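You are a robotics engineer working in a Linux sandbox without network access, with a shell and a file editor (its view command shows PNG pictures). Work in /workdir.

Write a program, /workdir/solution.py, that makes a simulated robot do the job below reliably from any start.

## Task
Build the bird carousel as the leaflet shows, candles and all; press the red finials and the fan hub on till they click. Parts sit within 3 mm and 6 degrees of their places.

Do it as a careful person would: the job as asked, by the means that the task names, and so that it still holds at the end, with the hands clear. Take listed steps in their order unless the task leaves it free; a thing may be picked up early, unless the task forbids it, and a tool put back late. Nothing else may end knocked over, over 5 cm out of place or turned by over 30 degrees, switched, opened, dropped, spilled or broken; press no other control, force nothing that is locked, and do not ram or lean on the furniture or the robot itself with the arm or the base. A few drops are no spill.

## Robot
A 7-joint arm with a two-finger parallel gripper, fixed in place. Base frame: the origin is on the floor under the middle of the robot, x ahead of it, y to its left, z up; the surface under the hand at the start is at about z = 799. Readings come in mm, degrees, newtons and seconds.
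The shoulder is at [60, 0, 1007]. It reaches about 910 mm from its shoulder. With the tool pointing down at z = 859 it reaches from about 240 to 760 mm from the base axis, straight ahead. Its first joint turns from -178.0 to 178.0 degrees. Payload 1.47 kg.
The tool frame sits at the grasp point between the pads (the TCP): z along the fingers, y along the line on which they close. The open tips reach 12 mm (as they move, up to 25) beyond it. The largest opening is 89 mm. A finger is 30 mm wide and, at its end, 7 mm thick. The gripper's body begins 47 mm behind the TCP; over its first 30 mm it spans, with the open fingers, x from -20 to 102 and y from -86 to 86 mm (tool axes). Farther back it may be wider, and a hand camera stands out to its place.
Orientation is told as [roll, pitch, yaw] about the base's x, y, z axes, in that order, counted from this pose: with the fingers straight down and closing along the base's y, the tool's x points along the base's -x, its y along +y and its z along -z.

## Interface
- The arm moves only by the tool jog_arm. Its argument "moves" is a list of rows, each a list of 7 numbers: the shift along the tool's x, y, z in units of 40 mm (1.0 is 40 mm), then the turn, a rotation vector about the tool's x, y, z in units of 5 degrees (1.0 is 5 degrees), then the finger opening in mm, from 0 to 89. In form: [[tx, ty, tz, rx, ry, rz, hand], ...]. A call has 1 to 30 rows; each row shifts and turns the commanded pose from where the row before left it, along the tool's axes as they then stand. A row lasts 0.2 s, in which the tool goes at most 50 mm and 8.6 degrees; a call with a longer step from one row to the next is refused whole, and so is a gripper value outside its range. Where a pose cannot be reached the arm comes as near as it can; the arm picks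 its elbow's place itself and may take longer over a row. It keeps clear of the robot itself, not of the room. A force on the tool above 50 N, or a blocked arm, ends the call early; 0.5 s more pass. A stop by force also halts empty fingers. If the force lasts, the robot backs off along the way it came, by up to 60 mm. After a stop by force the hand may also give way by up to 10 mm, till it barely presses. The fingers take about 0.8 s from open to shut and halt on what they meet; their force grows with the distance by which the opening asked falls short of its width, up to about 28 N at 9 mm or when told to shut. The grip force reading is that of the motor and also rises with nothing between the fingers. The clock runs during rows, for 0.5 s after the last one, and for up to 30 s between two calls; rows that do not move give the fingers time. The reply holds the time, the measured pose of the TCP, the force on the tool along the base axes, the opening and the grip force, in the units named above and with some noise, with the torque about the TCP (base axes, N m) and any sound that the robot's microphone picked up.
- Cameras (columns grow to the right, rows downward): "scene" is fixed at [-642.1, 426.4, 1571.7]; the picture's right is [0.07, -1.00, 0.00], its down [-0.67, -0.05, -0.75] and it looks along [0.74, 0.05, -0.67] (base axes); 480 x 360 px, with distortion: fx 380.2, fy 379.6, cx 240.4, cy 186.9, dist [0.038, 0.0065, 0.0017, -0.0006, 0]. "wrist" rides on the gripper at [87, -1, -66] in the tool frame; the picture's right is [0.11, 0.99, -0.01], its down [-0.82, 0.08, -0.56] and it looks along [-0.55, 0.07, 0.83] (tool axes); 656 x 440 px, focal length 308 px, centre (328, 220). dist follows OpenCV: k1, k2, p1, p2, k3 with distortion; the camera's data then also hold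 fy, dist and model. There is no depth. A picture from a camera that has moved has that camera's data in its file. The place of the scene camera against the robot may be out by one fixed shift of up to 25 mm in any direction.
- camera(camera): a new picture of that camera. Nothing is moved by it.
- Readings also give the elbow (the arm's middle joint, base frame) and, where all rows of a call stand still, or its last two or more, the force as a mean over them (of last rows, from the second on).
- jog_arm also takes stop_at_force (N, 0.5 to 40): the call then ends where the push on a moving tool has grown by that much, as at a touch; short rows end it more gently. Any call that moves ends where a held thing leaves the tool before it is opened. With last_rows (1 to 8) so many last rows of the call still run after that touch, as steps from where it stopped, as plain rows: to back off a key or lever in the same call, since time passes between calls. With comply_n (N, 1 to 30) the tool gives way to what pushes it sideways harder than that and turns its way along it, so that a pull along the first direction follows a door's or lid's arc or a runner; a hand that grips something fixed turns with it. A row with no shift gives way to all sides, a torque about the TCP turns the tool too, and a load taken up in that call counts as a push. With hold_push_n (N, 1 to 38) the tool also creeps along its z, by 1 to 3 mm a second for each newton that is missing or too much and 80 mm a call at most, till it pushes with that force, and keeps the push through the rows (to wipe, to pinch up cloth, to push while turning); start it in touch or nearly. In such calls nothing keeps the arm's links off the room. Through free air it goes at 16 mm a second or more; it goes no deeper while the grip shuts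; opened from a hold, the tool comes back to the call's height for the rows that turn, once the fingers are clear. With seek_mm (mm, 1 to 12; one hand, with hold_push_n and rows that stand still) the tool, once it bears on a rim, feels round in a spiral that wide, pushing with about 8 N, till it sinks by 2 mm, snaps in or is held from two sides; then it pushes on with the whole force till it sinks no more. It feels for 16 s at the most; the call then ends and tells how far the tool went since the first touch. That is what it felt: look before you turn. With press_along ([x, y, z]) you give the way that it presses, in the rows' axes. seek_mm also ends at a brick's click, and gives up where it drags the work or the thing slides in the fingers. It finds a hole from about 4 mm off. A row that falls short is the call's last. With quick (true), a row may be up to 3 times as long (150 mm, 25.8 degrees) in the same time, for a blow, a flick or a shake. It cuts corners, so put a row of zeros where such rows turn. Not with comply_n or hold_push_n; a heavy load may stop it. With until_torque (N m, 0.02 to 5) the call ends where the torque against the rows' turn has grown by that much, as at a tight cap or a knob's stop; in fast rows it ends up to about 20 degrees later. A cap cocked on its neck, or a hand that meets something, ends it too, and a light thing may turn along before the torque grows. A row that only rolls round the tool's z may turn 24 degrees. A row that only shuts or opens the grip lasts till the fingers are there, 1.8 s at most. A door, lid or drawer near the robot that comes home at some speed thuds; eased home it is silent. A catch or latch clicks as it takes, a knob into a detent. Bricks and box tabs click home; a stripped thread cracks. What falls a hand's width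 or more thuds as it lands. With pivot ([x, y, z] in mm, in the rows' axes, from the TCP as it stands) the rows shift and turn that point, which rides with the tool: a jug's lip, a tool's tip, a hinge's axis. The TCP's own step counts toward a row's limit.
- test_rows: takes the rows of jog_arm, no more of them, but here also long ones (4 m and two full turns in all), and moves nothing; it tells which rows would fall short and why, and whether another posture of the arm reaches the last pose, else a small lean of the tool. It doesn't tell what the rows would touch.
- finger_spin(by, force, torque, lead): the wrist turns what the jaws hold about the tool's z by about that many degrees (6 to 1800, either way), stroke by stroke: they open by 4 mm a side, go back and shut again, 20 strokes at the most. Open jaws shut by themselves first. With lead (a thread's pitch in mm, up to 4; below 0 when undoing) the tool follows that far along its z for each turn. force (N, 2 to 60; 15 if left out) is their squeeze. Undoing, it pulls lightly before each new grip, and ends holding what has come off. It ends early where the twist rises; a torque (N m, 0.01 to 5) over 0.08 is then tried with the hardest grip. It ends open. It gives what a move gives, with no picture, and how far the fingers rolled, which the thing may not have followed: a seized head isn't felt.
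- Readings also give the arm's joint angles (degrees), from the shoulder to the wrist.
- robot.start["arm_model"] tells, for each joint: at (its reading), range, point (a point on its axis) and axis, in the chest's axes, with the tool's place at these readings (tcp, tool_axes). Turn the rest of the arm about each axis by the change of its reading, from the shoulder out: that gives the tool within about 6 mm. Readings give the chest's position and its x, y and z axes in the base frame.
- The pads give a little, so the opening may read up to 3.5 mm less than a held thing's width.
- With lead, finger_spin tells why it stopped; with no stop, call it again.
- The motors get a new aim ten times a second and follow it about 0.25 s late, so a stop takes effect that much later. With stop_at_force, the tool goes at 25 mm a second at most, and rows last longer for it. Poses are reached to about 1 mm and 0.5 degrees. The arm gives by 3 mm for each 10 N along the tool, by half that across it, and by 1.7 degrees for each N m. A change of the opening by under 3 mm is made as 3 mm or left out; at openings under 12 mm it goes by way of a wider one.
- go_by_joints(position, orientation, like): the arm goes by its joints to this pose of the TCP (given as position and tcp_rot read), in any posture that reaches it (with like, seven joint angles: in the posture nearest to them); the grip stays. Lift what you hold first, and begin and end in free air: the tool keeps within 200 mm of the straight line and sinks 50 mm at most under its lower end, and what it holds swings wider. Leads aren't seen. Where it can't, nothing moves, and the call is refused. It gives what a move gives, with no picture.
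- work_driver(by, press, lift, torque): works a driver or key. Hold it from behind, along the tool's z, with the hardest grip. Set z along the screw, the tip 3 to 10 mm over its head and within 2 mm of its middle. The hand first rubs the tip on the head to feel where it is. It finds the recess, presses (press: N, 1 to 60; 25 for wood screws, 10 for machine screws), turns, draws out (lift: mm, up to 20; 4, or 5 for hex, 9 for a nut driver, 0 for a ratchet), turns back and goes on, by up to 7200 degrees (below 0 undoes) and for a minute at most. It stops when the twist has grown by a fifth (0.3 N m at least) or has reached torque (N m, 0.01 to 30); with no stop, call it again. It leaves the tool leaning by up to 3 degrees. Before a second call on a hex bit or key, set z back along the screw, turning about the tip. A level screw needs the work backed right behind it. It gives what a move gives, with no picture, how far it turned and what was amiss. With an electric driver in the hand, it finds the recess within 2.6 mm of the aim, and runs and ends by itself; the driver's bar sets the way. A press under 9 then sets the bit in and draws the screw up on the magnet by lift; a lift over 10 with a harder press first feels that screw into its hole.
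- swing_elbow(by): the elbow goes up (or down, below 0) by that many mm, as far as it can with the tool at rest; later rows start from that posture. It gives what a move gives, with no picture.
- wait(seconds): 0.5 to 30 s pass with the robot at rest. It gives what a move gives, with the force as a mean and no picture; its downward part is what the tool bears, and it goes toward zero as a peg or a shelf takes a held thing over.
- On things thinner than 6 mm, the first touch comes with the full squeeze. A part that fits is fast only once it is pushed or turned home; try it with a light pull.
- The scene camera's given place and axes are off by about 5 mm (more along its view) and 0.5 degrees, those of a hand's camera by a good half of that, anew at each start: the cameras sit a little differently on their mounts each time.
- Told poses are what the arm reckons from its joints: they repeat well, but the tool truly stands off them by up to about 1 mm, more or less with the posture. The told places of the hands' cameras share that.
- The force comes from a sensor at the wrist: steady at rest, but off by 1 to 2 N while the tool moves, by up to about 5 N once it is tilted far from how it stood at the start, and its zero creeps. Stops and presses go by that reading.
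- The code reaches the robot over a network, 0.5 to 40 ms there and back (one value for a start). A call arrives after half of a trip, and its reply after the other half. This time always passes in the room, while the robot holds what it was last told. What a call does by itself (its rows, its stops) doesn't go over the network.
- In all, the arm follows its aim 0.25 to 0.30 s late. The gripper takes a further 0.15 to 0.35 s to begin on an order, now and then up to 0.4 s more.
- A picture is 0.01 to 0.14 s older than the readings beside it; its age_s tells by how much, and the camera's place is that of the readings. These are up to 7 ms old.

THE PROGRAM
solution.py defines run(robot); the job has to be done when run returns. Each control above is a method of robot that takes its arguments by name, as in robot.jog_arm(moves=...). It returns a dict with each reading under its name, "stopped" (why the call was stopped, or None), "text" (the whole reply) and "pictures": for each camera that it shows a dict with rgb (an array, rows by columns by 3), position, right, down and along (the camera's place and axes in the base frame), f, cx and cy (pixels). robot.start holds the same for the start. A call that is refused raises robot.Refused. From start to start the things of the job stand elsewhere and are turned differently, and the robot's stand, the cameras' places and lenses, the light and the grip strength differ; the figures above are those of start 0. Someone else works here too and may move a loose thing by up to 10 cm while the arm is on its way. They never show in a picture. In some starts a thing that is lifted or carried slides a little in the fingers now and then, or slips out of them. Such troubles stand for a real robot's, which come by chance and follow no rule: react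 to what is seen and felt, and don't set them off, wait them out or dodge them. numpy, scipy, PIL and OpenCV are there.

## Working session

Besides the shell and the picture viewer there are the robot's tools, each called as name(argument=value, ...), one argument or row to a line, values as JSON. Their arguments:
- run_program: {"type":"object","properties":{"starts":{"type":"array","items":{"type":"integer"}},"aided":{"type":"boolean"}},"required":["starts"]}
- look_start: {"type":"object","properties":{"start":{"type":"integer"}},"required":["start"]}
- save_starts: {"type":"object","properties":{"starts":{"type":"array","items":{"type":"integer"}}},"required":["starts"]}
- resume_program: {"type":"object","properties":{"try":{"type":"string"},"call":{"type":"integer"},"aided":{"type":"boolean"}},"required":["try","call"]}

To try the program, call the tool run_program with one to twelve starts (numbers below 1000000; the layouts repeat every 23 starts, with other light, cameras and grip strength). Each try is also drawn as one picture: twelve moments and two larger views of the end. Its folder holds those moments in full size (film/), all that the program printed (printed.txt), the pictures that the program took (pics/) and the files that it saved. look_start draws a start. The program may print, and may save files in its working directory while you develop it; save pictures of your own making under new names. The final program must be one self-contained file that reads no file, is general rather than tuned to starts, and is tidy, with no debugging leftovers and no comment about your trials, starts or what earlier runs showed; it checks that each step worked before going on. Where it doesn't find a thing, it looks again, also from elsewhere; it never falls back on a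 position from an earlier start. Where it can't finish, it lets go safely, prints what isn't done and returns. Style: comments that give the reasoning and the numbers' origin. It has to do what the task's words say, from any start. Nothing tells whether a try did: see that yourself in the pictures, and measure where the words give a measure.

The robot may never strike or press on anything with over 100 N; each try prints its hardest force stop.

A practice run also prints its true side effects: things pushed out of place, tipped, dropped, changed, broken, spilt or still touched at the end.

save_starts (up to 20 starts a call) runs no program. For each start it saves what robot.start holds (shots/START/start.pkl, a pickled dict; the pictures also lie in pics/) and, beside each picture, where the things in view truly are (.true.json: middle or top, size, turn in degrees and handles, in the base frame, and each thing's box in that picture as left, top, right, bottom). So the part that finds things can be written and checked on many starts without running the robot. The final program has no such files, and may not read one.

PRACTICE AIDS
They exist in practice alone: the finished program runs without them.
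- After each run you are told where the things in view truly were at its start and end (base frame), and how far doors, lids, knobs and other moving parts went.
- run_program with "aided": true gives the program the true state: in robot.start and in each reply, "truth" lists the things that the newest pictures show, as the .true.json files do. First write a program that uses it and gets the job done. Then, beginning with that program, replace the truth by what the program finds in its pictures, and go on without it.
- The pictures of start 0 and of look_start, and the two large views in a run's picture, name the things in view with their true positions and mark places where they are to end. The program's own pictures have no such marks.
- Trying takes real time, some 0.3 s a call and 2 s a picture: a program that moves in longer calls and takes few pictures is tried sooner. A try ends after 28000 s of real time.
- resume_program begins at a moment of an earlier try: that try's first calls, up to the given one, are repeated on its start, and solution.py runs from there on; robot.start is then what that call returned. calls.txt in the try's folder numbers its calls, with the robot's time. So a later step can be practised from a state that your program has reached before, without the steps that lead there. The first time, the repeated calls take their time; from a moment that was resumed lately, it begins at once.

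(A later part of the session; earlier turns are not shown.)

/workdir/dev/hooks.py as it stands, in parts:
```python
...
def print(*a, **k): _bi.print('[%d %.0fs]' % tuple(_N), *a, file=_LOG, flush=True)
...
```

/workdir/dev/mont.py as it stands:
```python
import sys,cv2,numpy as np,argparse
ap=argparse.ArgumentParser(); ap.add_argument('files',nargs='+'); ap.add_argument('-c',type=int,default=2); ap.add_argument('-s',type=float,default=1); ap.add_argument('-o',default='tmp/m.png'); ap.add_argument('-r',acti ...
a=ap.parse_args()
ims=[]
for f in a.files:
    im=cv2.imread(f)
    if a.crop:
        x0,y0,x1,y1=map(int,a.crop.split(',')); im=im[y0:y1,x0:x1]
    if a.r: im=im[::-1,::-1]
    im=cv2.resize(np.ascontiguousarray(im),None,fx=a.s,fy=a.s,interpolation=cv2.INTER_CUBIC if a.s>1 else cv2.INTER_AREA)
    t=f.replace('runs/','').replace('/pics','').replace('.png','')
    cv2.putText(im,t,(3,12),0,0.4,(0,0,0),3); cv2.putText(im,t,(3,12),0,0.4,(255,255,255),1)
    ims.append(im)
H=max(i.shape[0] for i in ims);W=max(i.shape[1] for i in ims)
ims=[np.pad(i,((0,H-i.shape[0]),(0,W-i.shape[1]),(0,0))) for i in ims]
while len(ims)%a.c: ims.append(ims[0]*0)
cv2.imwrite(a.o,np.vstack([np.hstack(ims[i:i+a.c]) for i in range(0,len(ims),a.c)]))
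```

```bash
cd /workdir && cat src/g_bench.py
```

```text
# ---------------------------------------------------------------------------------------------
# The bench: what is where, and moving about and looking without touching anything
# ---------------------------------------------------------------------------------------------

PARTS = {'turntable': 1, 'bird': 2, 'candle': 4, 'pillar': 2, 'bridge': 1, 'finial': 2, 'hub': 1, 'vane': 6}
TOLD_TABLE = 799        # from the robot's description; the true height is within 10 mm of it
ALOFT = 330             # at this height over the table the hand clears the carousel by its own length
# How far a part may be off in its seat, by the play of its pegs and the arm's own error of about
# half a millimetre: (mm sideways, mm up, degrees of lean, degrees of turn). A vane may also stand
# high, for its weight cocks the peg and locks it at whatever depth it is let go.
PLAY = {'base': (0.7, 0.4, 0.05, 0.4), 'turntable': (0.5, 0.3, 1, 4), 'bird': (0.5, 0.3, 0.5, 4),
        'candle': (0.4, 0.3, 1, 0), 'pillar': (0.4, 0.3, 0.3, 0), 'bridge': (0.7, 0.4, 0.2, 0.5),
        'finial': (0.7, 0.4, 0.3, 0), 'hub': (1.2, 0.4, 0.4, 4), 'vane': (0.5, 2, 4, 3)}
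# (radius, bearing) from the shoulder of overlapping views from above, covering the arm's side of the table.
SURVEY = [(400, b) for b in (-5, 20, 45, 70, 95)] + [(600, b) for b in (85, 66, 47, 28, 9, -10)] + [(520, -26)]


class Bench:
    def __init__(self, robot):
        self.arm, self.kinematics = Arm(robot), Kinematics(robot.start)
        self.mount_error, self.table, self.scale = np.eye(4), TOLD_TABLE, 1.0
        self.shapes, self.bodies, self.built, self.clutter = {}, [], [], np.zeros((0, 3))
        self.base = self.edge = self.held = self.taken_at = None
        self.hold = self.first_hold = None      # the held part's pose in the tool frame, now and when it was taken
        self.overview, self.shunned = [], []
        self.gone = []          # (kind, place) of parts that were last seen there
        self.doubted = []       # built parts that look out of place, but cannot be taken up again
        self.idle = 0           # steps since the last one that put a part in its place
        self.stale = False      # whether something has turned out not to be as the overview shows
        # The arm's own foot, and the mast beside it on the robot's stand (placed from the scene camera's view).
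        stand = Shape([lathe([(65, -250), (65, 60)]), lathe([(42, -250), (42, 550)], (-200, 180, 0))])
        self.stand = self.kinematics.shoulder + stand.skin(15)[0]

    def all_of(self, kind):
        return [body for body in self.bodies if body.kind == kind]

    def loose(self, kind):
        return [body for body in self.all_of(kind) if body not in self.built]

    def besides(self, *parts):
        return [body for body in self.bodies if body not in (*parts, self.held)]

    def on_table(self, point):
        return np.array([point[0], point[1], self.table])

    def inland(self, points):
        """How far points are from the table's edge; below 0 they are over the floor."""
        return apply(inv(self.edge), points)[..., 0]

    def in_reach(self, places):
        """Which places are on the table and near enough; with the hand leaning, the arm gets 830 mm out."""
        return (self.inland(places) > -10) & (norm((places - self.kinematics.shoulder)[..., :2]) < 830)

    def room(self, *ignored):
        return Room(np.vstack([self.clutter] + [body.points for body in self.besides(*ignored)]), self.table)

    def planner(self, *ignored):
        return Planner(self.kinematics, Room(np.vstack([self.room(*ignored).points, self.stand]), self.table), self.shunned)

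    def look(self):
        picture = self.arm.picture()
        tool = told_camera(picture) @ inv(self.arm.mount)
        return View(picture, tool, self.arm.gap, self.mount_error, self.held and self.held.moved(tool @ self.hold))

    def aiming(self, target, distance, side, lean):
        """The tool pose that centres a target, with the camera on the given side (a bearing) of the hand.

        At a `lean` of 0 the fingers point straight down, at 33 the camera does.
        """
        T = turn(Z, side + 180) @ pose(FINGERS_DOWN) @ turn(Y, lean) @ pose(self.arm.mount[:3, :3])
        return shift(target - distance * T[:3, 2]) @ T @ inv(self.arm.mount)

    def load(self, opening):
        """The box round the held part in the tool frame, or else that between the fingers, where nothing may pass."""
        if self.held is None:
            return (-15, -opening / 2, -47), (15, opening / 2, 25)
        corners = apply(self.hold, self.held.shape.corners)
        corners = np.vstack([corners, corners * (1, -1, 1)])
        return corners.min(0), corners.max(0)

    def travel(self, *ends):
        """Go to the first of these (tool, joints) that there is a clear way to."""
        arm, planner = self.arm, Planner(self.kinematics, self.room(), [])
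        opening = max(arm.opening, arm.gap)
        for _ in range(5):
            routes = (planner.route((arm.tool, arm.joints), end, opening, self.load(opening)) for end in ends)
            route = next(filter(None, routes), None)
            if route:
                break
            # Higher up there is more room, and on its way the arm may find itself an easier posture.
            arm.jog(shift(np.clip(self.table + ALOFT - arm.tool[2, 3], 0, 60) * Z) @ arm.tool, step=5, stop_at_force=5)
        else:
            raise Trouble('there is no clear way for the arm')
        first, stops, tool = route
        if apart(arm.tool, first)[0] > 2:
            arm.move(first, step=30)
        for stop in stops:
            arm.swing_to(*stop)
        arm.move(tool, step=10)     # at 50 mm/s, a stop at 50 N that acts 0.25 s late stays under 100 N

    def go_aloft(self):
        arm, planner = self.arm, Planner(self.kinematics, self.room(), [])
        arm.move(planner.raised(arm.tool, arm.joints, self.table + ALOFT, arm.gap, self.load(arm.gap))[0])

    def back_away(self):
        """Draw the hand out of a tight spot, upward or along its fingers, whichever has more room."""
        arm, room = self.arm, self.planner().room
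        if room.spare(arm.tool, arm.gap) < 2:
            ways = [shift(LIFT * Z) @ arm.tool] + [arm.tool @ shift(-BACK_OFF * Z)] * (self.held is None)
            arm.jog(max(ways, key=lambda T: sum(min(room.spare(between(arm.tool, T, t), arm.gap), 1) for t in (0.2, 0.5, 1))),
                    step=5, stop_at_force=15)

    def carry_inland(self):
        """Before a held part is raised, take it away from the table's edge, as far as there is room."""
        arm, room = self.arm, self.room()
        lacking = 140 - self.inland(apply(arm.tool @ self.hold, self.held.shape.middle))    # as far as the base stands
        for length, rise in itertools.product(np.arange(lacking, 20, -20), (10, 50)):
            way = [shift(t * (length * self.edge[:3, 0] + rise * Z)) @ arm.tool for t in np.linspace(0.1, 1, 10)]
            (joints,), (reached,) = self.kinematics.solve(way[-1:], arm.joints)
            if (reached and self.kinematics.strain(joints) < 0.3
                    and all(room.spare(tool, arm.gap, self.load(arm.gap)) > 0.8 for tool in way)):
                return arm.move(way[-1], step=10)

    def look_at(self, target, distance, sides=range(0, 360, 30), leans=(33, 10)):
        """A list of one picture, from the handiest of the given directions; empty if none leaves room."""
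        arm, planner, options = self.arm, self.planner(), []
        opening = arm.opening if self.held else WIDE_OPEN       # open fingers hide the least
        for side, lean in itertools.product(sides, leans):
            tool = self.aiming(target, distance, side, lean)
            if planner.room.spare(tool, opening, self.load(opening)) > 1.5:
                strain, joints = self.kinematics.follow([tool])
                if strain < 1.5 and planner.room.clears_arm(self.kinematics.forward(joints)[1]):
                    options.append((strain + np.abs(joints[0] - arm.joints).max() / 100, (tool, joints[0])))
        if not options:
            return []
        self.travel(*by_cost(options)[:6])
        if arm.opening != opening:
            arm.grip(opening)
        return [self.look()]

    def look_round_carousel(self):
        middle, facing = apply(self.base.pose, 110 * Z), bearing(self.base.middle - self.kinematics.shoulder)
        views = self.look_at(middle, 290, leans=(25,))
        for side in (-110, 0, 110):
            views += self.look_at(middle, 290, facing + side + np.array([-20, 0, 20]), (-25, -10))
        return views

    def come_to(self, tool, joints):
        """Go to a pose by way of one beside it; the two pictures together tell depth."""
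        room, opening, options = self.planner().room, self.arm.opening, []
        for offset in ((0, 70, -25), (0, -70, -25), (0, 80, -70), (0, -80, -70), (-60, 0, -50), (0, 0, -50)):
            beside = tool @ shift(offset)
            (solved,), (reached,) = self.kinematics.solve([beside], joints)
            spare = min(room.spare(between(tool, beside, t), opening, self.load(opening)) for t in (0.25, 0.5, 0.75, 1))
            if reached and spare > 0.8 and np.abs(solved - joints).max() < 50:
                safety = beside[2, 3] + self.inland(beside[:3, 3]) * (self.held is not None)
                options.append((self.kinematics.strain(solved) + len(options) / 4 - safety / 200, (beside, solved)))
        self.travel(*by_cost(options), (tool, joints))
        first = self.look()
        self.arm.move(tool)
        return [first, self.look()]

    def overlook(self):
        """Picture the whole table from 400 mm up, where the fingers clear all that stands on it."""
        arm, foot = self.arm, self.on_table(self.kinematics.shoulder)
        self.go_aloft()
        arm.opening, self.overview = WIDE_OPEN, []
        for radius, side in SURVEY:
            tool = frame(-Z, heading(side + 90), foot + radius * heading(side) + 400 * Z) @ turn(Z, 180) @ inv(arm.mount)
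            if not self.overview:
                self.travel((tool, self.kinematics.follow([tool])[1][0]))
            arm.move(tool, step=45)
            self.overview.append(self.look())
        return self.atlas()

    def atlas(self):
        return Atlas(self.overview, self.on_table(self.kinematics.shoulder) + 380 * heading(40), 600, self.in_reach)

    def calibrate(self, T, scale, views):
        T, self.scale, self.mount_error, match = calibrate(T, scale, views)
        if match < 0.3:
            raise Trouble('the base was not found')
        self.table = T[2, 3]
        self.shapes = {kind: Shape(solids, self.scale) for kind, solids in SOLIDS.items()}
        self.base = Body('base', self.shapes['base'], T)
        self.bodies, self.built = [self.base], [self.base]
        for view in self.overview + views:
            view.correct(self.mount_error)
        self.edge = find_table_edge(self.overview, T[:3, 3], self.on_table(self.kinematics.shoulder))

    def survey(self):
        """Find the base, calibrate the camera on it, then find the parts and the clutter."""
        atlas = self.overlook()
        T, scale = find_base(self.overview, atlas.middle, 400)
        views = nearest_views(self.overview, T[:3, 3], 6)
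        self.calibrate(T, scale, views)
        # The camera's place on the hand shows only when the hand turns and leans about a fixed thing.
        self.clutter = find_clutter(self.overview, self.edge, self.bodies)
        self.add_found(('turntable', 'candle', 'pillar'))
        facing, views = bearing(T[:3, 3] - self.kinematics.shoulder), views[:3]
        for side, lean in ((-130, 0), (-85, -15), (-45, 15), (0, -20), (45, 15), (85, -15), (130, 0)):
            for distance in (185, 230, 280):
                more = self.look_at(self.base.middle, distance, [facing + side], (lean,))
                views += more
                if more:
                    break
        self.calibrate(self.base.pose, self.scale, views)
        self.find_loose()

    def survey_again(self):
        """Keep what is still in its place, and find the rest afresh."""
        atlas = self.overlook()
        if not self.refit(self.base, nearest_views(self.overview, self.base.middle, 5)):
            self.find_base_again(atlas)
        self.bodies = [body for body in self.bodies if body in self.built or body.kind in HOLES
                       or self.refit(body, nearest_views(self.overview, body.middle, 4))]
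        self.find_loose()
        self.stale = False

    def find_base_again(self, atlas):
        near = Atlas(atlas.views, self.on_table(self.base.middle), 130)
        before, views = self.base.pose, nearest_views(atlas.views, self.base.middle, 5)
        for _, body in search('base', self.base.shape, USUAL_RESTS['base'], 2, near, []):
            # The base looks the same turned half round; it will have turned the lesser way.
            self.carry(self.base, cheapest([(apart(T, before)[1], T) for T in (body.pose, body.pose @ turn(Z, 180))]))
            if self.refit(self.base, views):
                return
        self.carry(self.base, before)
        raise Trouble('the base was not found')

    def add_found(self, kinds):
        def add(kind, atlas):
            rests = all_rests(kind) if self.last_seen(kind) else USUAL_RESTS[kind]
            found = self.candidates(kind, rests, self.missing(kind), atlas)
            self.bodies += [body for score, body in found if score > RECOGNISED]

        def rack():
            return [body.middle for body in self.all_of('rack') or self.loose('candle') + self.loose('pillar')]

        whole = self.atlas()
        for kind in kinds:
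            # From above, candles and pillars are mere dots; the first few that are found tell where their rack is.
            for _ in range(2 if kind in ('candle', 'pillar') else 0):
                add(kind, Atlas(self.overview, self.on_table(np.mean(rack(), 0)), 125) if rack() else whole)
            add(kind, whole)

    def add_board(self, kind, kinds_in_it):
        """A board's edges are soft and much hidden, so it is placed by the parts that stand in its holes."""
        feet = [self.on_table(body.pose[:3, 3])
                for name in kinds_in_it for body in self.loose(name) if body.pose[2, 2] > 0.99]
        holes, known = HOLES[kind] * self.scale, self.all_of(kind)
        boards = [Body(kind, self.shapes[kind], shift(a) @ turn(Z, bearing(b - a) - bearing(q - p)) @ shift(-p))
                  for a, b in itertools.combinations(feet, 2) for p, q in itertools.permutations(holes, 2)
                  if abs(norm(b - a) - norm(q - p)) < 3]

        def merit(board):
            filled = sum(norm(apply(board.pose, holes) - foot).min() < 3 for foot in feet)
            views = nearest_views(self.overview, board.middle, 4)
            return filled + (2 if board in known else sweep(board, views, lattice(2, 2)).max())

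        if boards:
            self.bodies = self.besides(*known) + [max(known + boards, key=merit)]

    def missing(self, kind):
        return PARTS.get(kind, 1) - len(self.all_of(kind))

    def last_seen(self, kind):
        return [place for other, place in self.gone if other == kind]

    def candidates(self, kind, rests, count, atlas):
        """Like search, leaving out places at which a closer look has shown no such part."""
        empty = self.last_seen(kind)
        found = search(kind, self.shapes[kind], rests, count + len(empty), atlas, self.bodies) if count else []
        return [(score, body) for score, body in found if all(norm(body.middle - place) > 5 for place in empty)][:count]

    def find_loose(self):
        self.add_found(PARTS)
        self.add_board('rack', ('candle', 'pillar'))
        self.add_board('board', ('vane',))
        self.clutter = find_clutter(self.overview, self.edge, self.bodies)

    def lose(self, part):
        self.bodies, self.built = self.besides(part), [body for body in self.built if body is not part]
        self.gone.append((part.kind, part.middle))

    def hunt(self, kind):
        """Look closely for a missing part: where it was last seen, then wherever the overview hints at one."""
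        if any(self.find_near(kind, place, 120, True) for place in self.last_seen(kind)[-1:]):
            return
        # Beyond the reach of the upright hand, the overview shows too little of what stands in its way.
        hints = [hint.middle for _, hint in self.candidates(kind, all_rests(kind), 3, self.atlas())
                 if norm((hint.middle - self.kinematics.shoulder)[:2]) < 780]
        if not any(self.find_near(kind, hint, 40, self.idle > 3) for hint in hints):
            self.stale = True
            raise Trouble(f'a {kind} was not found')

    def find_near(self, kind, place, radius, fallen):
        """Look down on a patch from three sides for a part that lies there in any way; add it if it is there."""
        place = self.on_table(place)
        distance = radius / 2 + 180 + max(self.shapes[kind].high[2], 30)     # the fingers must clear it, were it on end
        sides = 40 * self.idle + np.array([0, 120, 240])       # not the same three each time
        views = [view for side in sides for view in self.look_at(place + 60 * heading(side), distance)]
        atlas = Atlas(views or self.overview, place, radius, self.in_reach)
        found = search(kind, self.shapes[kind], all_rests(kind), 1, atlas, self.bodies)
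        if fallen and all(score < RECOGNISED + 0.08 for score, _ in found):
            # Among so many guesses, chance matches come out better by up to 0.08; but the longer
            # nothing else turns up, the likelier it is that the best of them is the part.
            doubt = max(0.08 - 0.015 * max(self.idle - 2, 0), 0)
            found += [(score - doubt, body) for score, body in search_askew(kind, self.shapes[kind], atlas, self.bodies)]
        score, body = max(found, key=lambda pair: pair[0], default=(0, None))
        if score <= RECOGNISED:
            return self.find_near(kind, body.middle, 40, fallen) if score > 0.2 and radius > 40 else None
        if kind == 'vane':
            body.pose = peg_side(body, atlas.views, self.bodies)
        elif kind == 'pillar' and body.pose[2, 2] < 0.995:
            body.pose = long_peg_end(body, atlas.views)
        self.bodies.append(body)
        self.clutter = self.clutter[cKDTree(body.points).query(self.clutter)[0] > 20]
        return body

    def look_afresh(self, part, radius):
        """Forget how a part lies, and find it again from close by."""
        self.lose(part)
        found = self.find_near(part.kind, part.middle, radius, radius > 30)
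        if found is None:
            self.stale = True
            raise Trouble(f'a {part.kind} is not where it was')
        self.gone.pop()
        return found

    def refit(self, body, views):
        """Correct a body's pose from close-ups. Returns whether it is still there."""
        lean, rise = PLAY[body.kind][2], 3 if body.kind == 'vane' else 0.3
        freedoms = [(PLAY[body.kind], body.pose)] * (body in self.built) + [((4, rise, lean, 8), shift(body.middle))]
        # Upright turned parts look the same from every side; so does the turntable with both its pins covered.
        plain = (body.kind in ('candle', 'pillar', 'finial') and body.pose[2, 2] > 0.9
                 or sum(bird.parent is body for bird in self.all_of('bird')) == 2)
        # Round outlines match in any turn, which would hold the fit back from a bird's tail or the bare hub's holes.
        bare = not any(other.parent is body for other in self.built)
        turns = {'bird': (0, -10, 10, -20, 20), 'hub': (0, -15, 15, 30)}.get(body.kind, (0,)) if bare else (0,)
        for (side, rise, lean, yaw), axes in freedoms:
            T, match = max((fit(body.moved(body.pose @ turn(Z, a)), views, self.besides(body),
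                                (side, side, rise, lean, lean, 0 if plain else yaw), axes, (4 + side, 4, 3, 2, 1.3, 1, 1))
                            for a in turns), key=lambda result: result[1])
            if match > RECOGNISED:
                self.carry(body, T)
                return True
        return False

    def confirm(self, body, views):
        """Refit a body; it has to be there in the newest view of its place too, for it may be moved at any time."""
        def match(thing):
            showing = [view for view in views if view.shows(thing.points).mean() > 0.3] or views
            return fit(thing, showing[-1:], self.besides(thing), [0.5] * 6, reaches=(2, 1))[1]

        # What is built onto it may hide most of it, but then vouches for it.
        if not (self.refit(body, views) and match(body) > 0.25
                or any(match(rider) > RECOGNISED for rider in self.built if rider.parent is body)):
            self.stale = True
            if body not in self.built:
                self.lose(body)
            raise Trouble(f'a {body.kind} is not where it was')

    def carry(self, body, T):
        """Move a body to pose T, and all that is built on it along with it."""
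        for other in self.built:
            if other.parent is body:
                self.carry(other, T @ inv(body.pose) @ other.pose)
        body.pose = T

    def find_pins(self, turntable, views):
        """Turn the turntable's pose so that its pins lie on the two opposite spots that differ most from the disc."""
        circle = apply(turntable.pose, [apply(turn(Z, a), PINS[0] + (PIN_TOP - 4) * Z) * self.scale for a in range(360)])
        spindle = Body('spindle', Shape([lathe([(10, 0), (10, 90), (6, SPINDLE_TOP + 4)])], self.scale), turntable.pose)
        odd = np.zeros(360)
        for view in views:
            colours, clear = sample(view.lab, view.project(circle)[None])[0], view.shows(circle)
            for body in self.besides(turntable) + view.in_front + [spindle]:
                clear &= ~body.hides(view.eye, circle)
            clear = ndimage.minimum_filter(clear, 9, mode='wrap')
            odd += np.minimum(norm(colours - ndimage.median_filter(colours, (45, 1), mode='wrap')), 20) * clear
        yaw = np.argmax(ndimage.gaussian_filter(odd[:180] + odd[180:], 3, mode='wrap'))
        turntable.pose = turntable.pose @ turn(Z, wrap(yaw, 180))

    def find_spin(self, wheel, riders, views):
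        """The pose of the turntable or the hub, which spin at a touch, going by the parts that ride on it."""
        def match(yaw):
            motion = wheel.pose @ turn(Z, yaw) @ inv(wheel.pose)
            return np.mean([sweep(body.moved(motion @ body.pose), views, lattice(1.1, 1)).max() for body in riders])

        def refined(yaw):
            axes = wheel.pose @ turn(Z, yaw)
            moved = [body.moved(axes @ inv(wheel.pose) @ body.pose) for body in riders]
            poses, matches = zip(*(fit(body, views, self.besides(*riders) + [other for other in moved if other is not body],
                                       (0.3, 0.3, 0.3, 0.3, 0.3, 4), axes, (3, 2, 1)) for body in moved))
            yaws = [np.degrees(rotvec(T @ inv(body.pose))[2]) for T, body in zip(poses, moved)]
            weights = np.array(matches) ** 4
            return matches, axes @ turn(Z, yaws @ weights / (weights.sum() + 0.01))

        here, still = refined(0)
        there, spun = refined(max(range(-180, 180, 3), key=lambda yaw: match(yaw) - abs(yaw) / 2000))
        return spun if max(there) > RECOGNISED and sum(there) > sum(here) + 0.1 else still

    def refit_carousel(self, views):
        self.refit(self.base, views)
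        # Birds and fan are followed each on their own, so that a mistake about one does not spread to the other.
        spins = []
        for wheel in self.built:
            riders = [body for body in self.built if body.parent is wheel and body.kind in ('bird', 'vane')]
            if riders:
                spins.append((wheel, self.find_spin(wheel, riders, views)))
            elif wheel.kind == 'turntable':
                self.find_pins(wheel, views)
        for wheel, T in spins:
            self.carry(wheel, T)

    def ways_to_sit(self, part, tool):
        """Axes in the pads' plane, and the turns out of that plane that the held part may have taken."""
        across = tool[:3, 1] @ part.pose[:3, :3]
        if part.kind not in ('bird', 'vane') or abs(across[0]) > 0.5:
            return tool @ shift(15 * Z), [np.eye(4)]
        middle = apply(part.pose, (STEM if part.kind == 'vane' else BREAST) * self.scale)
        axes = frame(np.cross(part.pose[:3, 0], tool[:3, 1]), part.pose[:3, 0], middle)
        if part.kind == 'bird':     # its round body rolls on the pads till its foot or its tail meets one
            return axes, [turn(Z, yaw) @ turn(X, roll) for yaw in range(-16, 17, 8) for roll in (-6, 0, 6)]
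        # A vane's stem can only be rolled as the finger gap allows, which reads 0.3 mm wide.
        rolls = np.arange(0, 180, 3)
        misfit = np.abs(stem_width(rolls) * self.scale + 0.3 - self.arm.gap)
        rolls = wrap(bearing(across[1:]) - rolls[misfit < misfit.min() + 0.45], 180)
        return axes, [turn(X, roll) for roll in rolls if abs(roll) < 55]

    def refit_held(self, view):
        """See how the part sits in the fingers: it can slide and swivel in the plane of the pads."""
        part = self.held.moved(view.tool @ self.first_hold)
        pads, turns = self.ways_to_sit(part, view.tool)
        roll, yaw = {'bird': (2, 3), 'vane': (2, 0.5)}.get(part.kind, (0.3, 0.5))
        view.in_front.pop()
        T, match = fit(part, [view], self.besides(), (0.4, 0.7, 0.3, roll, 0.7, yaw), pads)
        slides, guesses = lattice(12, 1)[:, [0, 2, 1]] @ pads[:3, :3].T, []
        for out_of_plane, swivel in itertools.product(turns, range(-24, 25, 3)):
            rolled = part.moved(pads @ out_of_plane @ inv(pads) @ part.pose)
            turned = part.moved(pads @ turn(Y, swivel) @ inv(pads) @ rolled.pose)
            costs = norm(slides) / 150 + abs(swivel) / 300 - sweep(turned, [view], slides)
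            guesses.append((costs.min(), rolled, shift(slides[costs.argmin()]) @ turned.pose))
        for _, rolled, guess in sorted(guesses, key=lambda entry: entry[0])[:5]:
            slid, better = fit(rolled, [view], self.besides(), (1, 0.7, 2, roll, 5, yaw), pads, (4, 3, 2, 1.3, 1, 1), guess)
            # Depth shows poorly in one picture, so only a shift in the picture counts as a slide.
            pixels = norm(view.project(part.moved(slid).points) - view.project(part.moved(T).points)).max()
            if better > match + 0.03 and pixels > 4:
                T, match = slid, better
                self.first_hold = inv(view.tool) @ T
        self.hold = inv(view.tool) @ T
        view.in_front.append(self.held.moved(T))
        return match
```

```bash
cd /workdir && cat dev/final.py; ls runs/057_start1017 runs/057_start1017/pics | head -30; head -3 runs/057_start1017/calls.txt | cut -c1-300
```

```text
# offline tools for tries of the final build (no log): views by call number, calibrated on the base
exec(open('/workdir/dev/thaw.py').read())
def load(run):
    L=[l.split() for l in open('/workdir/runs/%s/calls.txt'%run)]; cams=[(int(l[0]),float(l[1])) for l in L if l[-1]=='camera']
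    F=sorted(glob.glob('/workdir/runs/%s/pics/*wrist.png'%run),key=lambda f:int(f.split('/')[-1].split('_')[0]))[-len(cams):]
    b=thaw('054_start232'); b.gone=[]
    def get(i):
        f=F[i]; p=json.load(open(f[:-4]+'.json')); p=p.get('camera',p) if isinstance(p.get('camera'),dict) else p; p['rgb']=cv2.imread(f)[...,::-1]
        return View(p,told_camera(p)@inv(b.arm.mount),89,b.mount_error)
    b.mount_error=np.eye(4); b.table=799; b.edge=None; b.overview=[get(i) for i in range(1,13)]
    T,s=find_base(b.overview,b.atlas().middle,400); V=nearest_views(b.overview,T[:3,3],6); b.calibrate(T,s,V)
    b.calibrate(b.base.pose,b.scale,V[:3]+[get(i) for i in range(13,20)])
    return b,cams,get
def put(b,kind,parent,k=0):
    seat=SEATS[kind][1][k]; seat=pose(seat[:3,:3],seat[:3,3]*b.scale); x=Body(kind,b.shapes[kind],parent.pose@seat); x.parent,x.seat=parent,seat; b.bodies.append(x); b.built.append(x); return x
runs/057_start1017:
calls.txt
film
film.png
pics
printed.txt
solution.py

runs/057_start1017/pics:
000_scene.json
000_scene.png
000_wrist.json
000_wrist.png
001_wrist.json
001_wrist.png
008_wrist.json
008_wrist.png
010_wrist.json
010_wrist.png
013_wrist.json
013_wrist.png
015_wrist.json
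015_wrist.png
017_wrist.json
017_wrist.png
021_wrist.json
021_wrist.png
023_wrist.json
023_wrist.png
025_wrist.json
1 0.0 s camera
2 2.0 s jog_arm
3 5.8 s go_by_joints
```

```bash
cd /workdir && cat dev/pic.sh; awk '$2>480 && $2<900 && $4=="camera"{printf "%s@%s ", $1,$2}' runs/057_start1017/calls.txt; echo; ls runs/057_start1017/pics/*wrist.png | wc -l; grep -c camera runs/057_start1017/calls.txt;  ls runs/057_start1017/pics/*wrist.png | sed 's/.*\///; s/_.*//' | tr '\n' ' ' | cut -c1-1200
```

```text
#!/bin/bash
# pic.sh run call... : montage of the wrist pictures taken at those (log) call numbers
cd /workdir; r=$1; shift
python3 dev/mont.py $(python3 - $r "$@" <<'P'
import pickle,sys,glob
C=[c[0] for c in pickle.load(open('runs/%s/calls.pkl'%sys.argv[1],'rb')) if c[1]=='camera']
F=sorted(glob.glob('runs/%s/pics/*wrist.png'%sys.argv[1]),key=lambda f:int(f.split('/')[-1].split('_')[0]))[-len(C):]
print(*[F[min(range(len(C)),key=lambda i:abs(C[i]-int(n)))] for n in sys.argv[2:]])
P
) -c ${C:-2} -r -s ${S:-1}
287@480.5 292@490.4 294@492.2 300@503.4 305@512.0 307@513.8 311@520.9 316@527.6 318@530.1 326@543.1 331@553.0 333@554.9 339@563.1 341@565.0 347@574.5 349@576.3 351@578.2 353@580.0 355@581.9 357@583.8 359@585.6 361@587.5 363@589.3 365@591.2 367@593.0 370@595.7 374@623.8 376@625.7 380@632.7 385@640.3 387@642.1 399@664.6 405@671.3 409@676.2 413@679.9 417@684.1 422@697.4 426@702.3 430@707.0 434@716.4 436@718.3 440@725.4 447@735.8 449@737.7 463@793.3 467@796.6 471@799.6 479@811.6 481@813.5 483@815.4 485@817.2 487@819.1 489@821.1 491@822.9 493@824.8 495@826.8 497@828.7 499@830.5 501@832.2 505@839.8 509@844.6 513@847.8 517@854.8 519@856.7 523@863.8 531@876.9 533@878.8 545@894.4 
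233
232
000 001 008 010 013 015 017 021 023 025 028 030 032 035 040 046 052 058 064 070 076 079 084 090 092 1001 1006 1008 100 1015 1020 1024 1028 1033 1038 107 109 114 121 123 131 140 142 146 154 156 164 171 175 180 184 190 192 196 202 204 213 218 221 225 230 232 240 245 247 252 257 259 266 272 274 279 284 286 294 300 304 308 313 317 319 323 329 331 337 342 344 349 354 356 364 370 372 378 380 386 389 391 393 395 397 399 401 403 405 407 410 415 417 421 426 428 441 447 451 455 459 465 469 473 477 479 484 491 493 508 512 516 525 527 529 531 533 535 537 539 541 543 545 547 551 555 559 564 566 570 578 580 592 600 602 615 620 624 628 632 640 642 646 652 654 665 670 672 676 681 683 693 698 703 708 714 716 720 736 740 744 748 752 756 761 763 767 784 788 792 796 800 805 809 811 815 823 825 832 838 842 846 851 855 859 863 867 871 873 877 884 886 892 898 903 905 909 914 916 924 929 933 935 939 944 946 955 960 964 966 970 975 977 985 990 994 996 
```

```bash
cd /workdir && cat > dev/fpic.sh <<'E'
#!/bin/bash
# fpic.sh run call... : montage of wrist pictures at those calls.txt numbers (final-build tries)
cd /workdir; r=$1; shift
python3 dev/mont.py $(python3 - $r "$@" <<'P'
import sys,glob
C=[int(l.split()[0]) for l in open('runs/%s/calls.txt'%sys.argv[1]) if l.split()[-1]=='camera']
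F=sorted(glob.glob('runs/%s/pics/*wrist.png'%sys.argv[1]),key=lambda f:int(f.split('/')[-1].split('_')[0]))[-len(C):]
print(*[F[min(range(len(C)),key=lambda i:abs(C[i]-int(n)))] for n in sys.argv[2:]])
P
) -c ${C:-2} -r -s ${S:-1}
E
chmod +x dev/fpic.sh; C=3 S=0.8 dev/fpic.sh 057_start1017 339 341 374 376 380 385 387 399 405 434 436 449; cat dev/mont.py | tail -5
```

```text
    ims.append(im)
H=max(i.shape[0] for i in ims);W=max(i.shape[1] for i in ims)
ims=[np.pad(i,((0,H-i.shape[0]),(0,W-i.shape[1]),(0,0))) for i in ims]
while len(ims)%a.c: ims.append(ims[0]*0)
cv2.imwrite(a.o,np.vstack([np.hstack(ims[i:i+a.c]) for i in range(0,len(ims),a.c)]))
```

```bash
cd /workdir && grep -n "'-o'" dev/mont.py
```

```text
2:ap=argparse.ArgumentParser(); ap.add_argument('files',nargs='+'); ap.add_argument('-c',type=int,default=2); ap.add_argument('-s',type=float,default=1); ap.add_argument('-o',default='tmp/m.png'); ap.add_argument('-r',action='store_true'); ap.add_argument('--crop',default=None)
```

View /workdir/tmp/m.png

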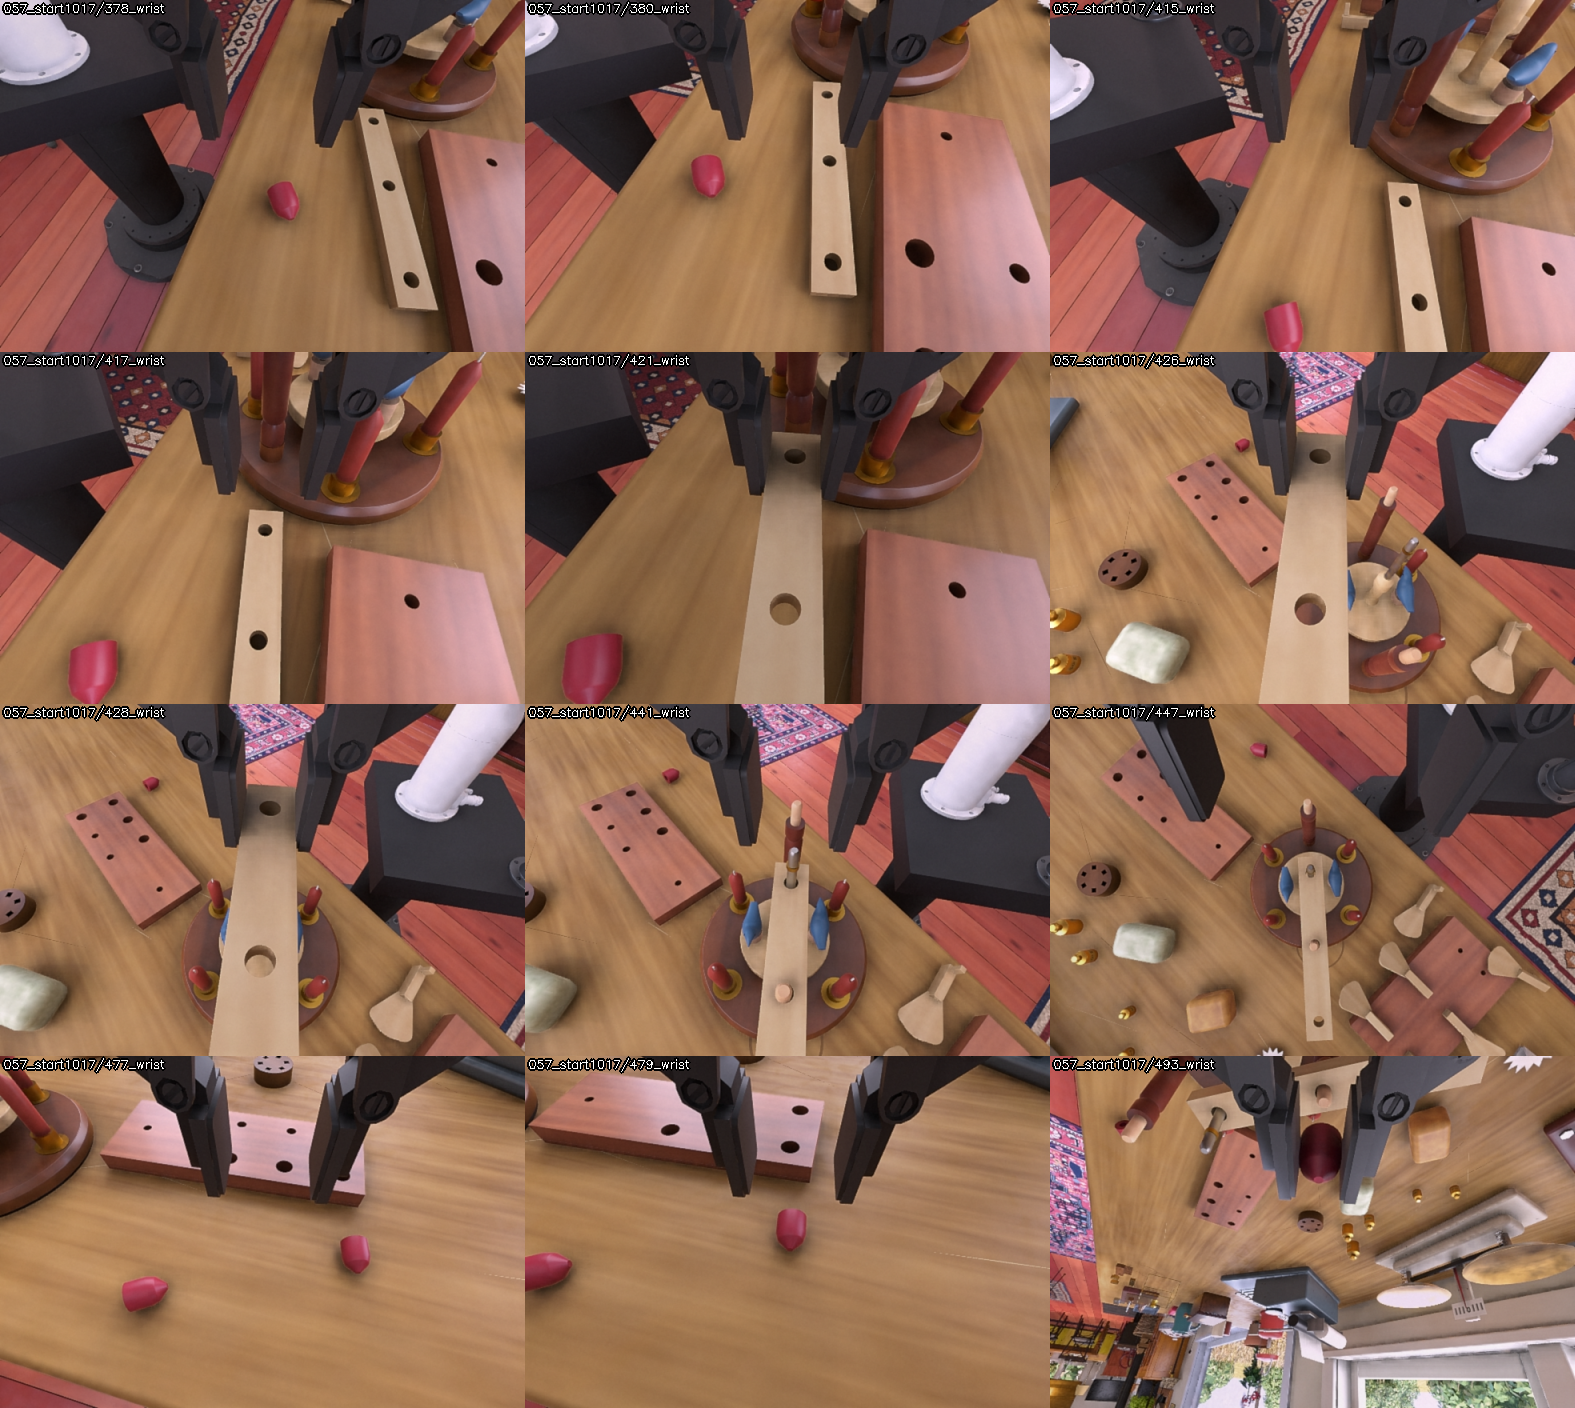

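```bash
cd /workdir && cat src/d_find.py | sed -n 1,175p
```

```text
# ---------------------------------------------------------------------------------------------
# Finding things
# ---------------------------------------------------------------------------------------------

RECOGNISED = 0.42       # real parts match on 45 to 90 % of their contour, look-alikes seldom on 40 %
# Wide bounds on lightness, hue and saturation (Lab). Colours shift with the light and the camera,
# and the table may share them, so they only rule places out; the edges decide.
PALE = ((45, 35, 0.04), (101, 138, 0.56))
DARK = ((8, -20, 0.05), (68, 105, 1.1))
RED = ((15, -5, 0.46), (74, 55, 2))
BLUE = ((20, -140, 0.15), (85, -50, 1))
COLOURS = {'base': DARK, 'turntable': PALE, 'bird': BLUE, 'candle': RED, 'pillar': DARK, 'bridge': PALE,
           'finial': RED, 'hub': DARK, 'vane': PALE}


def coloured(lab, bounds):
    light, a, b = np.moveaxis(lab, -1, 0)
    tone = np.stack([light, bearing((a, b)), np.hypot(a, b) / (light + 16)], -1)
    within = (tone > bounds[0]) & (tone < bounds[1])
    return within.all(-1) | within[..., 0] & (light > 96)       # what is burnt out has no colour left


def peaks(score, spacing, count):
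    """(u, v) of the highest spots of a map, the highest first."""
    score = np.float32(score)
    for _ in range(count):
        _, best, _, (u, v) = cv2.minMaxLoc(score)
        if best > 0.2:
            yield u, v
            cv2.circle(score, (u, v), spacing, 0, -1)


def nearest_views(views, point, count):
    showing = [view for view in views if view.inside(view.project(point))]
    return sorted(showing, key=lambda view: norm(view.eye - point) + 200 * (not view.shows(point)))[:count]


def find_base(views, middle, radius):
    """A first guess at the base's pose and the kit's scale."""
    chart = Chart(views, middle + PLATE_TOP * Z, radius)
    dark = cv2.blur(np.float32(coloured(chart.lab, DARK)), (55, 55))
    discs = {scale: chart.scan(Body('base', Shape(SOLIDS['base'][:1], scale), shift(middle))) * dark
             for scale in np.arange(0.88, 1.14, 0.03)}
    guesses = []
    for u, v in peaks(np.max(list(discs.values()), 0), 30, 3):
        scale = max(discs, key=lambda k: discs[k][v, u])
        shape, place = Shape(SOLIDS['base'], scale), chart.places(u, v) - PLATE_TOP * Z
        near, offsets = nearest_views(views, place, 4), lattice(4, 2, range(-21, 22, 3))
        for yaw in range(0, 180, 4):
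            scores = sweep(Body('base', shape, shift(place) @ turn(Z, yaw)), near, offsets)
            guesses.append((scores.max(), shift(place + offsets[scores.argmax()]) @ turn(Z, yaw), scale))
    return max(guesses, key=lambda guess: guess[0])[1:]


# How each kind comes to rest: (turn from upright, height of its lowest point over the table, the
# turn about the vertical after which it looks the same again, or 0 if it is round).
UPRIGHT, LYING = np.eye(4), turn(Y, 90)
USUAL_RESTS = {
    'base': [(UPRIGHT, 0, 180)], 'turntable': [(UPRIGHT, 2, 0), (turn(Y, 22), 0, 360)],
    'pillar': [(UPRIGHT, 5, 0)], 'candle': [(UPRIGHT, 4, 0)], 'bird': [(UPRIGHT, 0, 360)],
    'bridge': [(UPRIGHT, 0, 180)], 'hub': [(UPRIGHT, 0, 60)],
    'finial': [(LYING, 0, 360), (turn(Y, 123), 0, 360), (UPRIGHT, 0, 0)],
    'vane': [(UPRIGHT, BOARD_TOP - VANE_PEG, 360)] + [
        (turn(Y, pitch) @ turn(X, roll), 0, 360) for roll, pitch in ((-35, 12), (-80, -8), (90, -10), (131, 0), (168, 0))]}
FALLEN_RESTS = {
    'turntable': [(turn(Y, 107), 0, 360)], 'pillar': [(LYING, 0, 360)], 'candle': [(LYING, 0, 360)],
    'bird': [(turn(Y, pitch) @ turn(X, roll), 0, 360) for pitch in (-12, 19) for roll in (-90, 90)],
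    'bridge': [(turn(X, 90), 0, 180)], 'hub': [(turn(X, 180), 0, 0), (LYING, 0, 360)], 'vane': [(turn(Y, -90), 0, 360)]}


def all_rests(kind):
    """The usual rests, and the ways a dropped part may lie on the table, a board or the base."""
    fallen = [rest for rest in USUAL_RESTS[kind] + FALLEN_RESTS.get(kind, []) if rest[1] == 0]
    return USUAL_RESTS[kind] + FALLEN_RESTS.get(kind, []) + [(tilt, PLATE_TOP, period) for tilt, _, period in fallen]


def set_down(shape, T, place):
    """The pose T, moved so that the shape's middle is over `place` and its lowest point level with it."""
    T = pose(T[:3, :3], -T[:3, :3] @ shape.middle)
    return shift(place - Z * apply(T, shape.corners)[:, 2].min()) @ T


def colour_share(body, views, others):
    """How much of the body's visible surface has a colour that its kind may have."""
    points, normals = body.shape.skin(np.sqrt(body.shape.areas.sum() / 150))
    points, normals = apply(body.pose, points), normals @ body.pose[:3, :3].T
    fitting = [np.zeros(2)]
    for view in views:
        seen = points[(angle(view.eye - points, normals) < 60) & view.shows(points)]
        for other in others:
            seen = seen[~other.hides(view.eye, seen)]
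        fitting.append(coloured(view.lab[view.cells(view.project(seen))], COLOURS[body.kind]))
    return np.concatenate(fitting).mean()


def peg_side(vane, views, others):
    """But for its peg a vane looks the same turned over. Returns its pose with the peg where one shows."""
    stem, peg, blade = SOLIDS['vane']
    scale = vane.shape.scale
    others, peg = others + [Body('vane', Shape([stem, blade], scale), vane.pose)], Shape([peg], scale)
    over = vane.pose @ about(STEM * scale, turn(X, 180))
    here, there = (fit(Body('vane', peg, T), views, others, (0.7, 0.7, 0.7, 2, 2, 2), reaches=(3, 2, 1))[1]
                   for T in (vane.pose, over))
    return over if there > max(here, RECOGNISED) else vane.pose


def long_peg_end(pillar, views):
    """A pillar's ends differ only by 8 mm of peg. Returns its pose with the longer peg where that shows."""
    over = pillar.pose @ about((PILLAR_FOOT + PILLAR_SHOULDER) / 2 * pillar.shape.scale * Z, turn(X, 180))
    # An end that seems hidden in something may be propped up on it, so the fit may tilt, and leaves nothing out.
    fits = [fit(pillar.moved(T), views, [], (3, 3, 5, 6, 6, 3)) for T in (pillar.pose, over)]
    return max(fits, key=lambda result: result[1])[0]


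def overlap(a, b):
    """Whether two bodies claim the same room."""
    if norm(a.middle - b.middle) > a.shape.radius + b.shape.radius:
        return False
    return np.mean(cKDTree(b.points).query(a.points, distance_upper_bound=5)[0] < 5) > 0.4


class Atlas:
    """Charts of a round patch of the table at any height, made as they are needed."""

    def __init__(self, views, middle, radius, allows=None):
        self.views, self.middle, self.radius, self.allows, self.charts = views, middle, radius, allows, {}

    def covers(self, places):
        """Which places lie in the patch; allows(places) may rule out more of them."""
        return (norm(places - self.middle) < self.radius) & (self.allows is None or self.allows(places))

    def at(self, z):
        level = 6 * round((z - self.middle[2]) / 6)
        if level not in self.charts:
            self.charts[level] = Chart(self.views, self.middle + level * Z, self.radius + 130)
        return self.charts[level]


def leads(kind, shape, rests, count, atlas):
    """For each of `count` likely spots, the ways a part may lie there. Every rest and turn is tried all over a chart."""
    middle, flat = atlas.middle, atlas.at(atlas.middle[2])
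    patch = atlas.covers(flat.places(*np.indices(flat.size)[::-1]))
    guesses, maps = [], []
    for tilt, lift, period in rests:
        body = Body(kind, shape, set_down(shape, tilt, middle + lift * Z))
        chart = atlas.at(np.median(apply(body.pose, flat.contour(body, creases=False)[0])[:, 2]))
        width = min(shape.high[:2] - shape.low[:2]) / 3
        colour = chart.agreement(COLOURS[kind], width)
        if shape.high[2] * tilt[2, 2] > 8 * width:
            # A rod on end shows little from above and is smeared; on a small patch every spot counts as likely.
            colour *= atlas.at(body.middle[2]).agreement(COLOURS[kind], width)
            if atlas.radius < 150 and not period:
                yield from ([body.moved(shift(offset) @ body.pose)] for offset in lattice(atlas.radius, 7))
        for yaw in np.linspace(0, period, 1 + int(np.radians(period) * max(shape.radius, 25) / 7), endpoint=False):
            guesses.append(body.moved(about(middle, turn(Z, yaw)) @ body.pose))
            maps.append(np.uint8((chart.scan(guesses[-1]) * colour)[patch] * 255))
    maps, cells = np.array(maps), np.cumsum(patch).reshape(patch.shape) - 1     # a map holds the patch's cells in a row
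    # A busy thing scores well all over, a part only where it is; so a spot counts for less the better those round it are.
    best = maps.max(0)[cells] * patch / 255
    around = cv2.blur(best, (15, 15)) / np.maximum(cv2.blur(patch / 1, (15, 15)), 0.01)
    for u, v in peaks(best * (1 - around / 2), 4 + int(min(shape.radius, 30) / 5), count):
        yield [guesses[k].moved(shift(flat.places(u, v) - middle) @ guesses[k].pose)
               for k in np.argsort(255 - maps[:, cells[v, u]])[:12 + 2 * len(rests)]]


def search(kind, shape, rests, count, atlas, others, lean=1):
    """The `count` likeliest (score, body) of a kind that rest on the atlas's patch, apart from `others`.

    The leads are tried in the pictures themselves, and the best of them are fitted, free to `lean`
    by so many degrees and mm.
    """
    lean = 10 if kind == 'vane' else lean       # a vane may lean on its board
    budget = 2 * count + 3 + int((atlas.radius / 120) ** 2)     # spots to fit: a wider patch holds more look-alikes
```

```bash
cd /workdir && grep -n "^def \|^class \|^[A-Z_]* =" src/c_vision.py && sed -n '/^def fit/,/^def calibrate/p' src/c_vision.py
```

```text
7:def told_camera(picture):
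12:def nudge(x):
17:def sample(image, pixels, how=cv2.INTER_LINEAR):
21:class View:
134:class Chart(View):
181:def sweep(body, views, offsets):
193:def lattice(radius, step, heights=(0,)):
199:def fit(body, views, others, slack, axes=None, reaches=(5, 3, 2, 1.3, 1, 1), start=None):
238:def calibrate(T, scale, views):
def fit(body, views, others, slack, axes=None, reaches=(5, 3, 2, 1.3, 1, 1), start=None):
    """Pull the body's contour onto the edges. Returns the pose and the share of contour that matched.

    `slack` tells how far the pose may be off (mm, degrees) along and about `axes`; by default these
    are the base's axes at the body's middle. The search narrows through `reaches` (pixels).
    """
    axes = shift(body.middle) if axes is None else axes
    stiffness = 1 / np.maximum(np.array(slack, float), 1e-3) ** 2
    T, match = body.pose if start is None else start, 0.0
    for reach in reaches:
        moved = inv(axes) @ T @ inv(body.pose) @ axes
        pivot = (axes @ moved)[:3, 3]
        rows, gaps, weights, possible = [], [], [], 8.0
        for view in views:
            points, outward, weight = view.contour(body.moved(T), others)
            if len(points) < 4:
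                continue
            world, pixels, normals = view.traces(T, points, outward)
            gap, clarity = view.edges_near(pixels, normals, reach)
            slope = view.slopes(world, pixels, normals)
            rows.append(np.c_[slope @ axes[:3, :3], np.radians(np.cross(world - pivot, slope)) @ axes[:3, :3]])
            gaps.append(gap)
            weights.append(weight * clarity)
            possible += weight.sum()
        if not rows:
            return T, 0.0
        J, gap, weight = np.vstack(rows), np.concatenate(gaps), np.concatenate(weights)
        so_far = np.r_[moved[:3, 3], np.degrees(rotvec(moved))]
        x = np.zeros(6)
        for _ in range(3):
            # Neighbouring points err alike, so each counts as if it were only good to `reach` pixels.
            w = weight / (1 + (2 * (gap - J @ x) / reach) ** 2) / reach ** 2
            x = np.linalg.solve(J.T @ (J * w[:, None]) + np.diag(stiffness), J.T @ (w * gap) - stiffness * so_far)
        here = pose(axes[:3, :3], pivot)
        T = here @ nudge(x) @ inv(here) @ T
        match = np.sum(weight * np.exp(-(gap - J @ x) ** 2)) / possible
    return T, match


def calibrate(T, scale, views):
```

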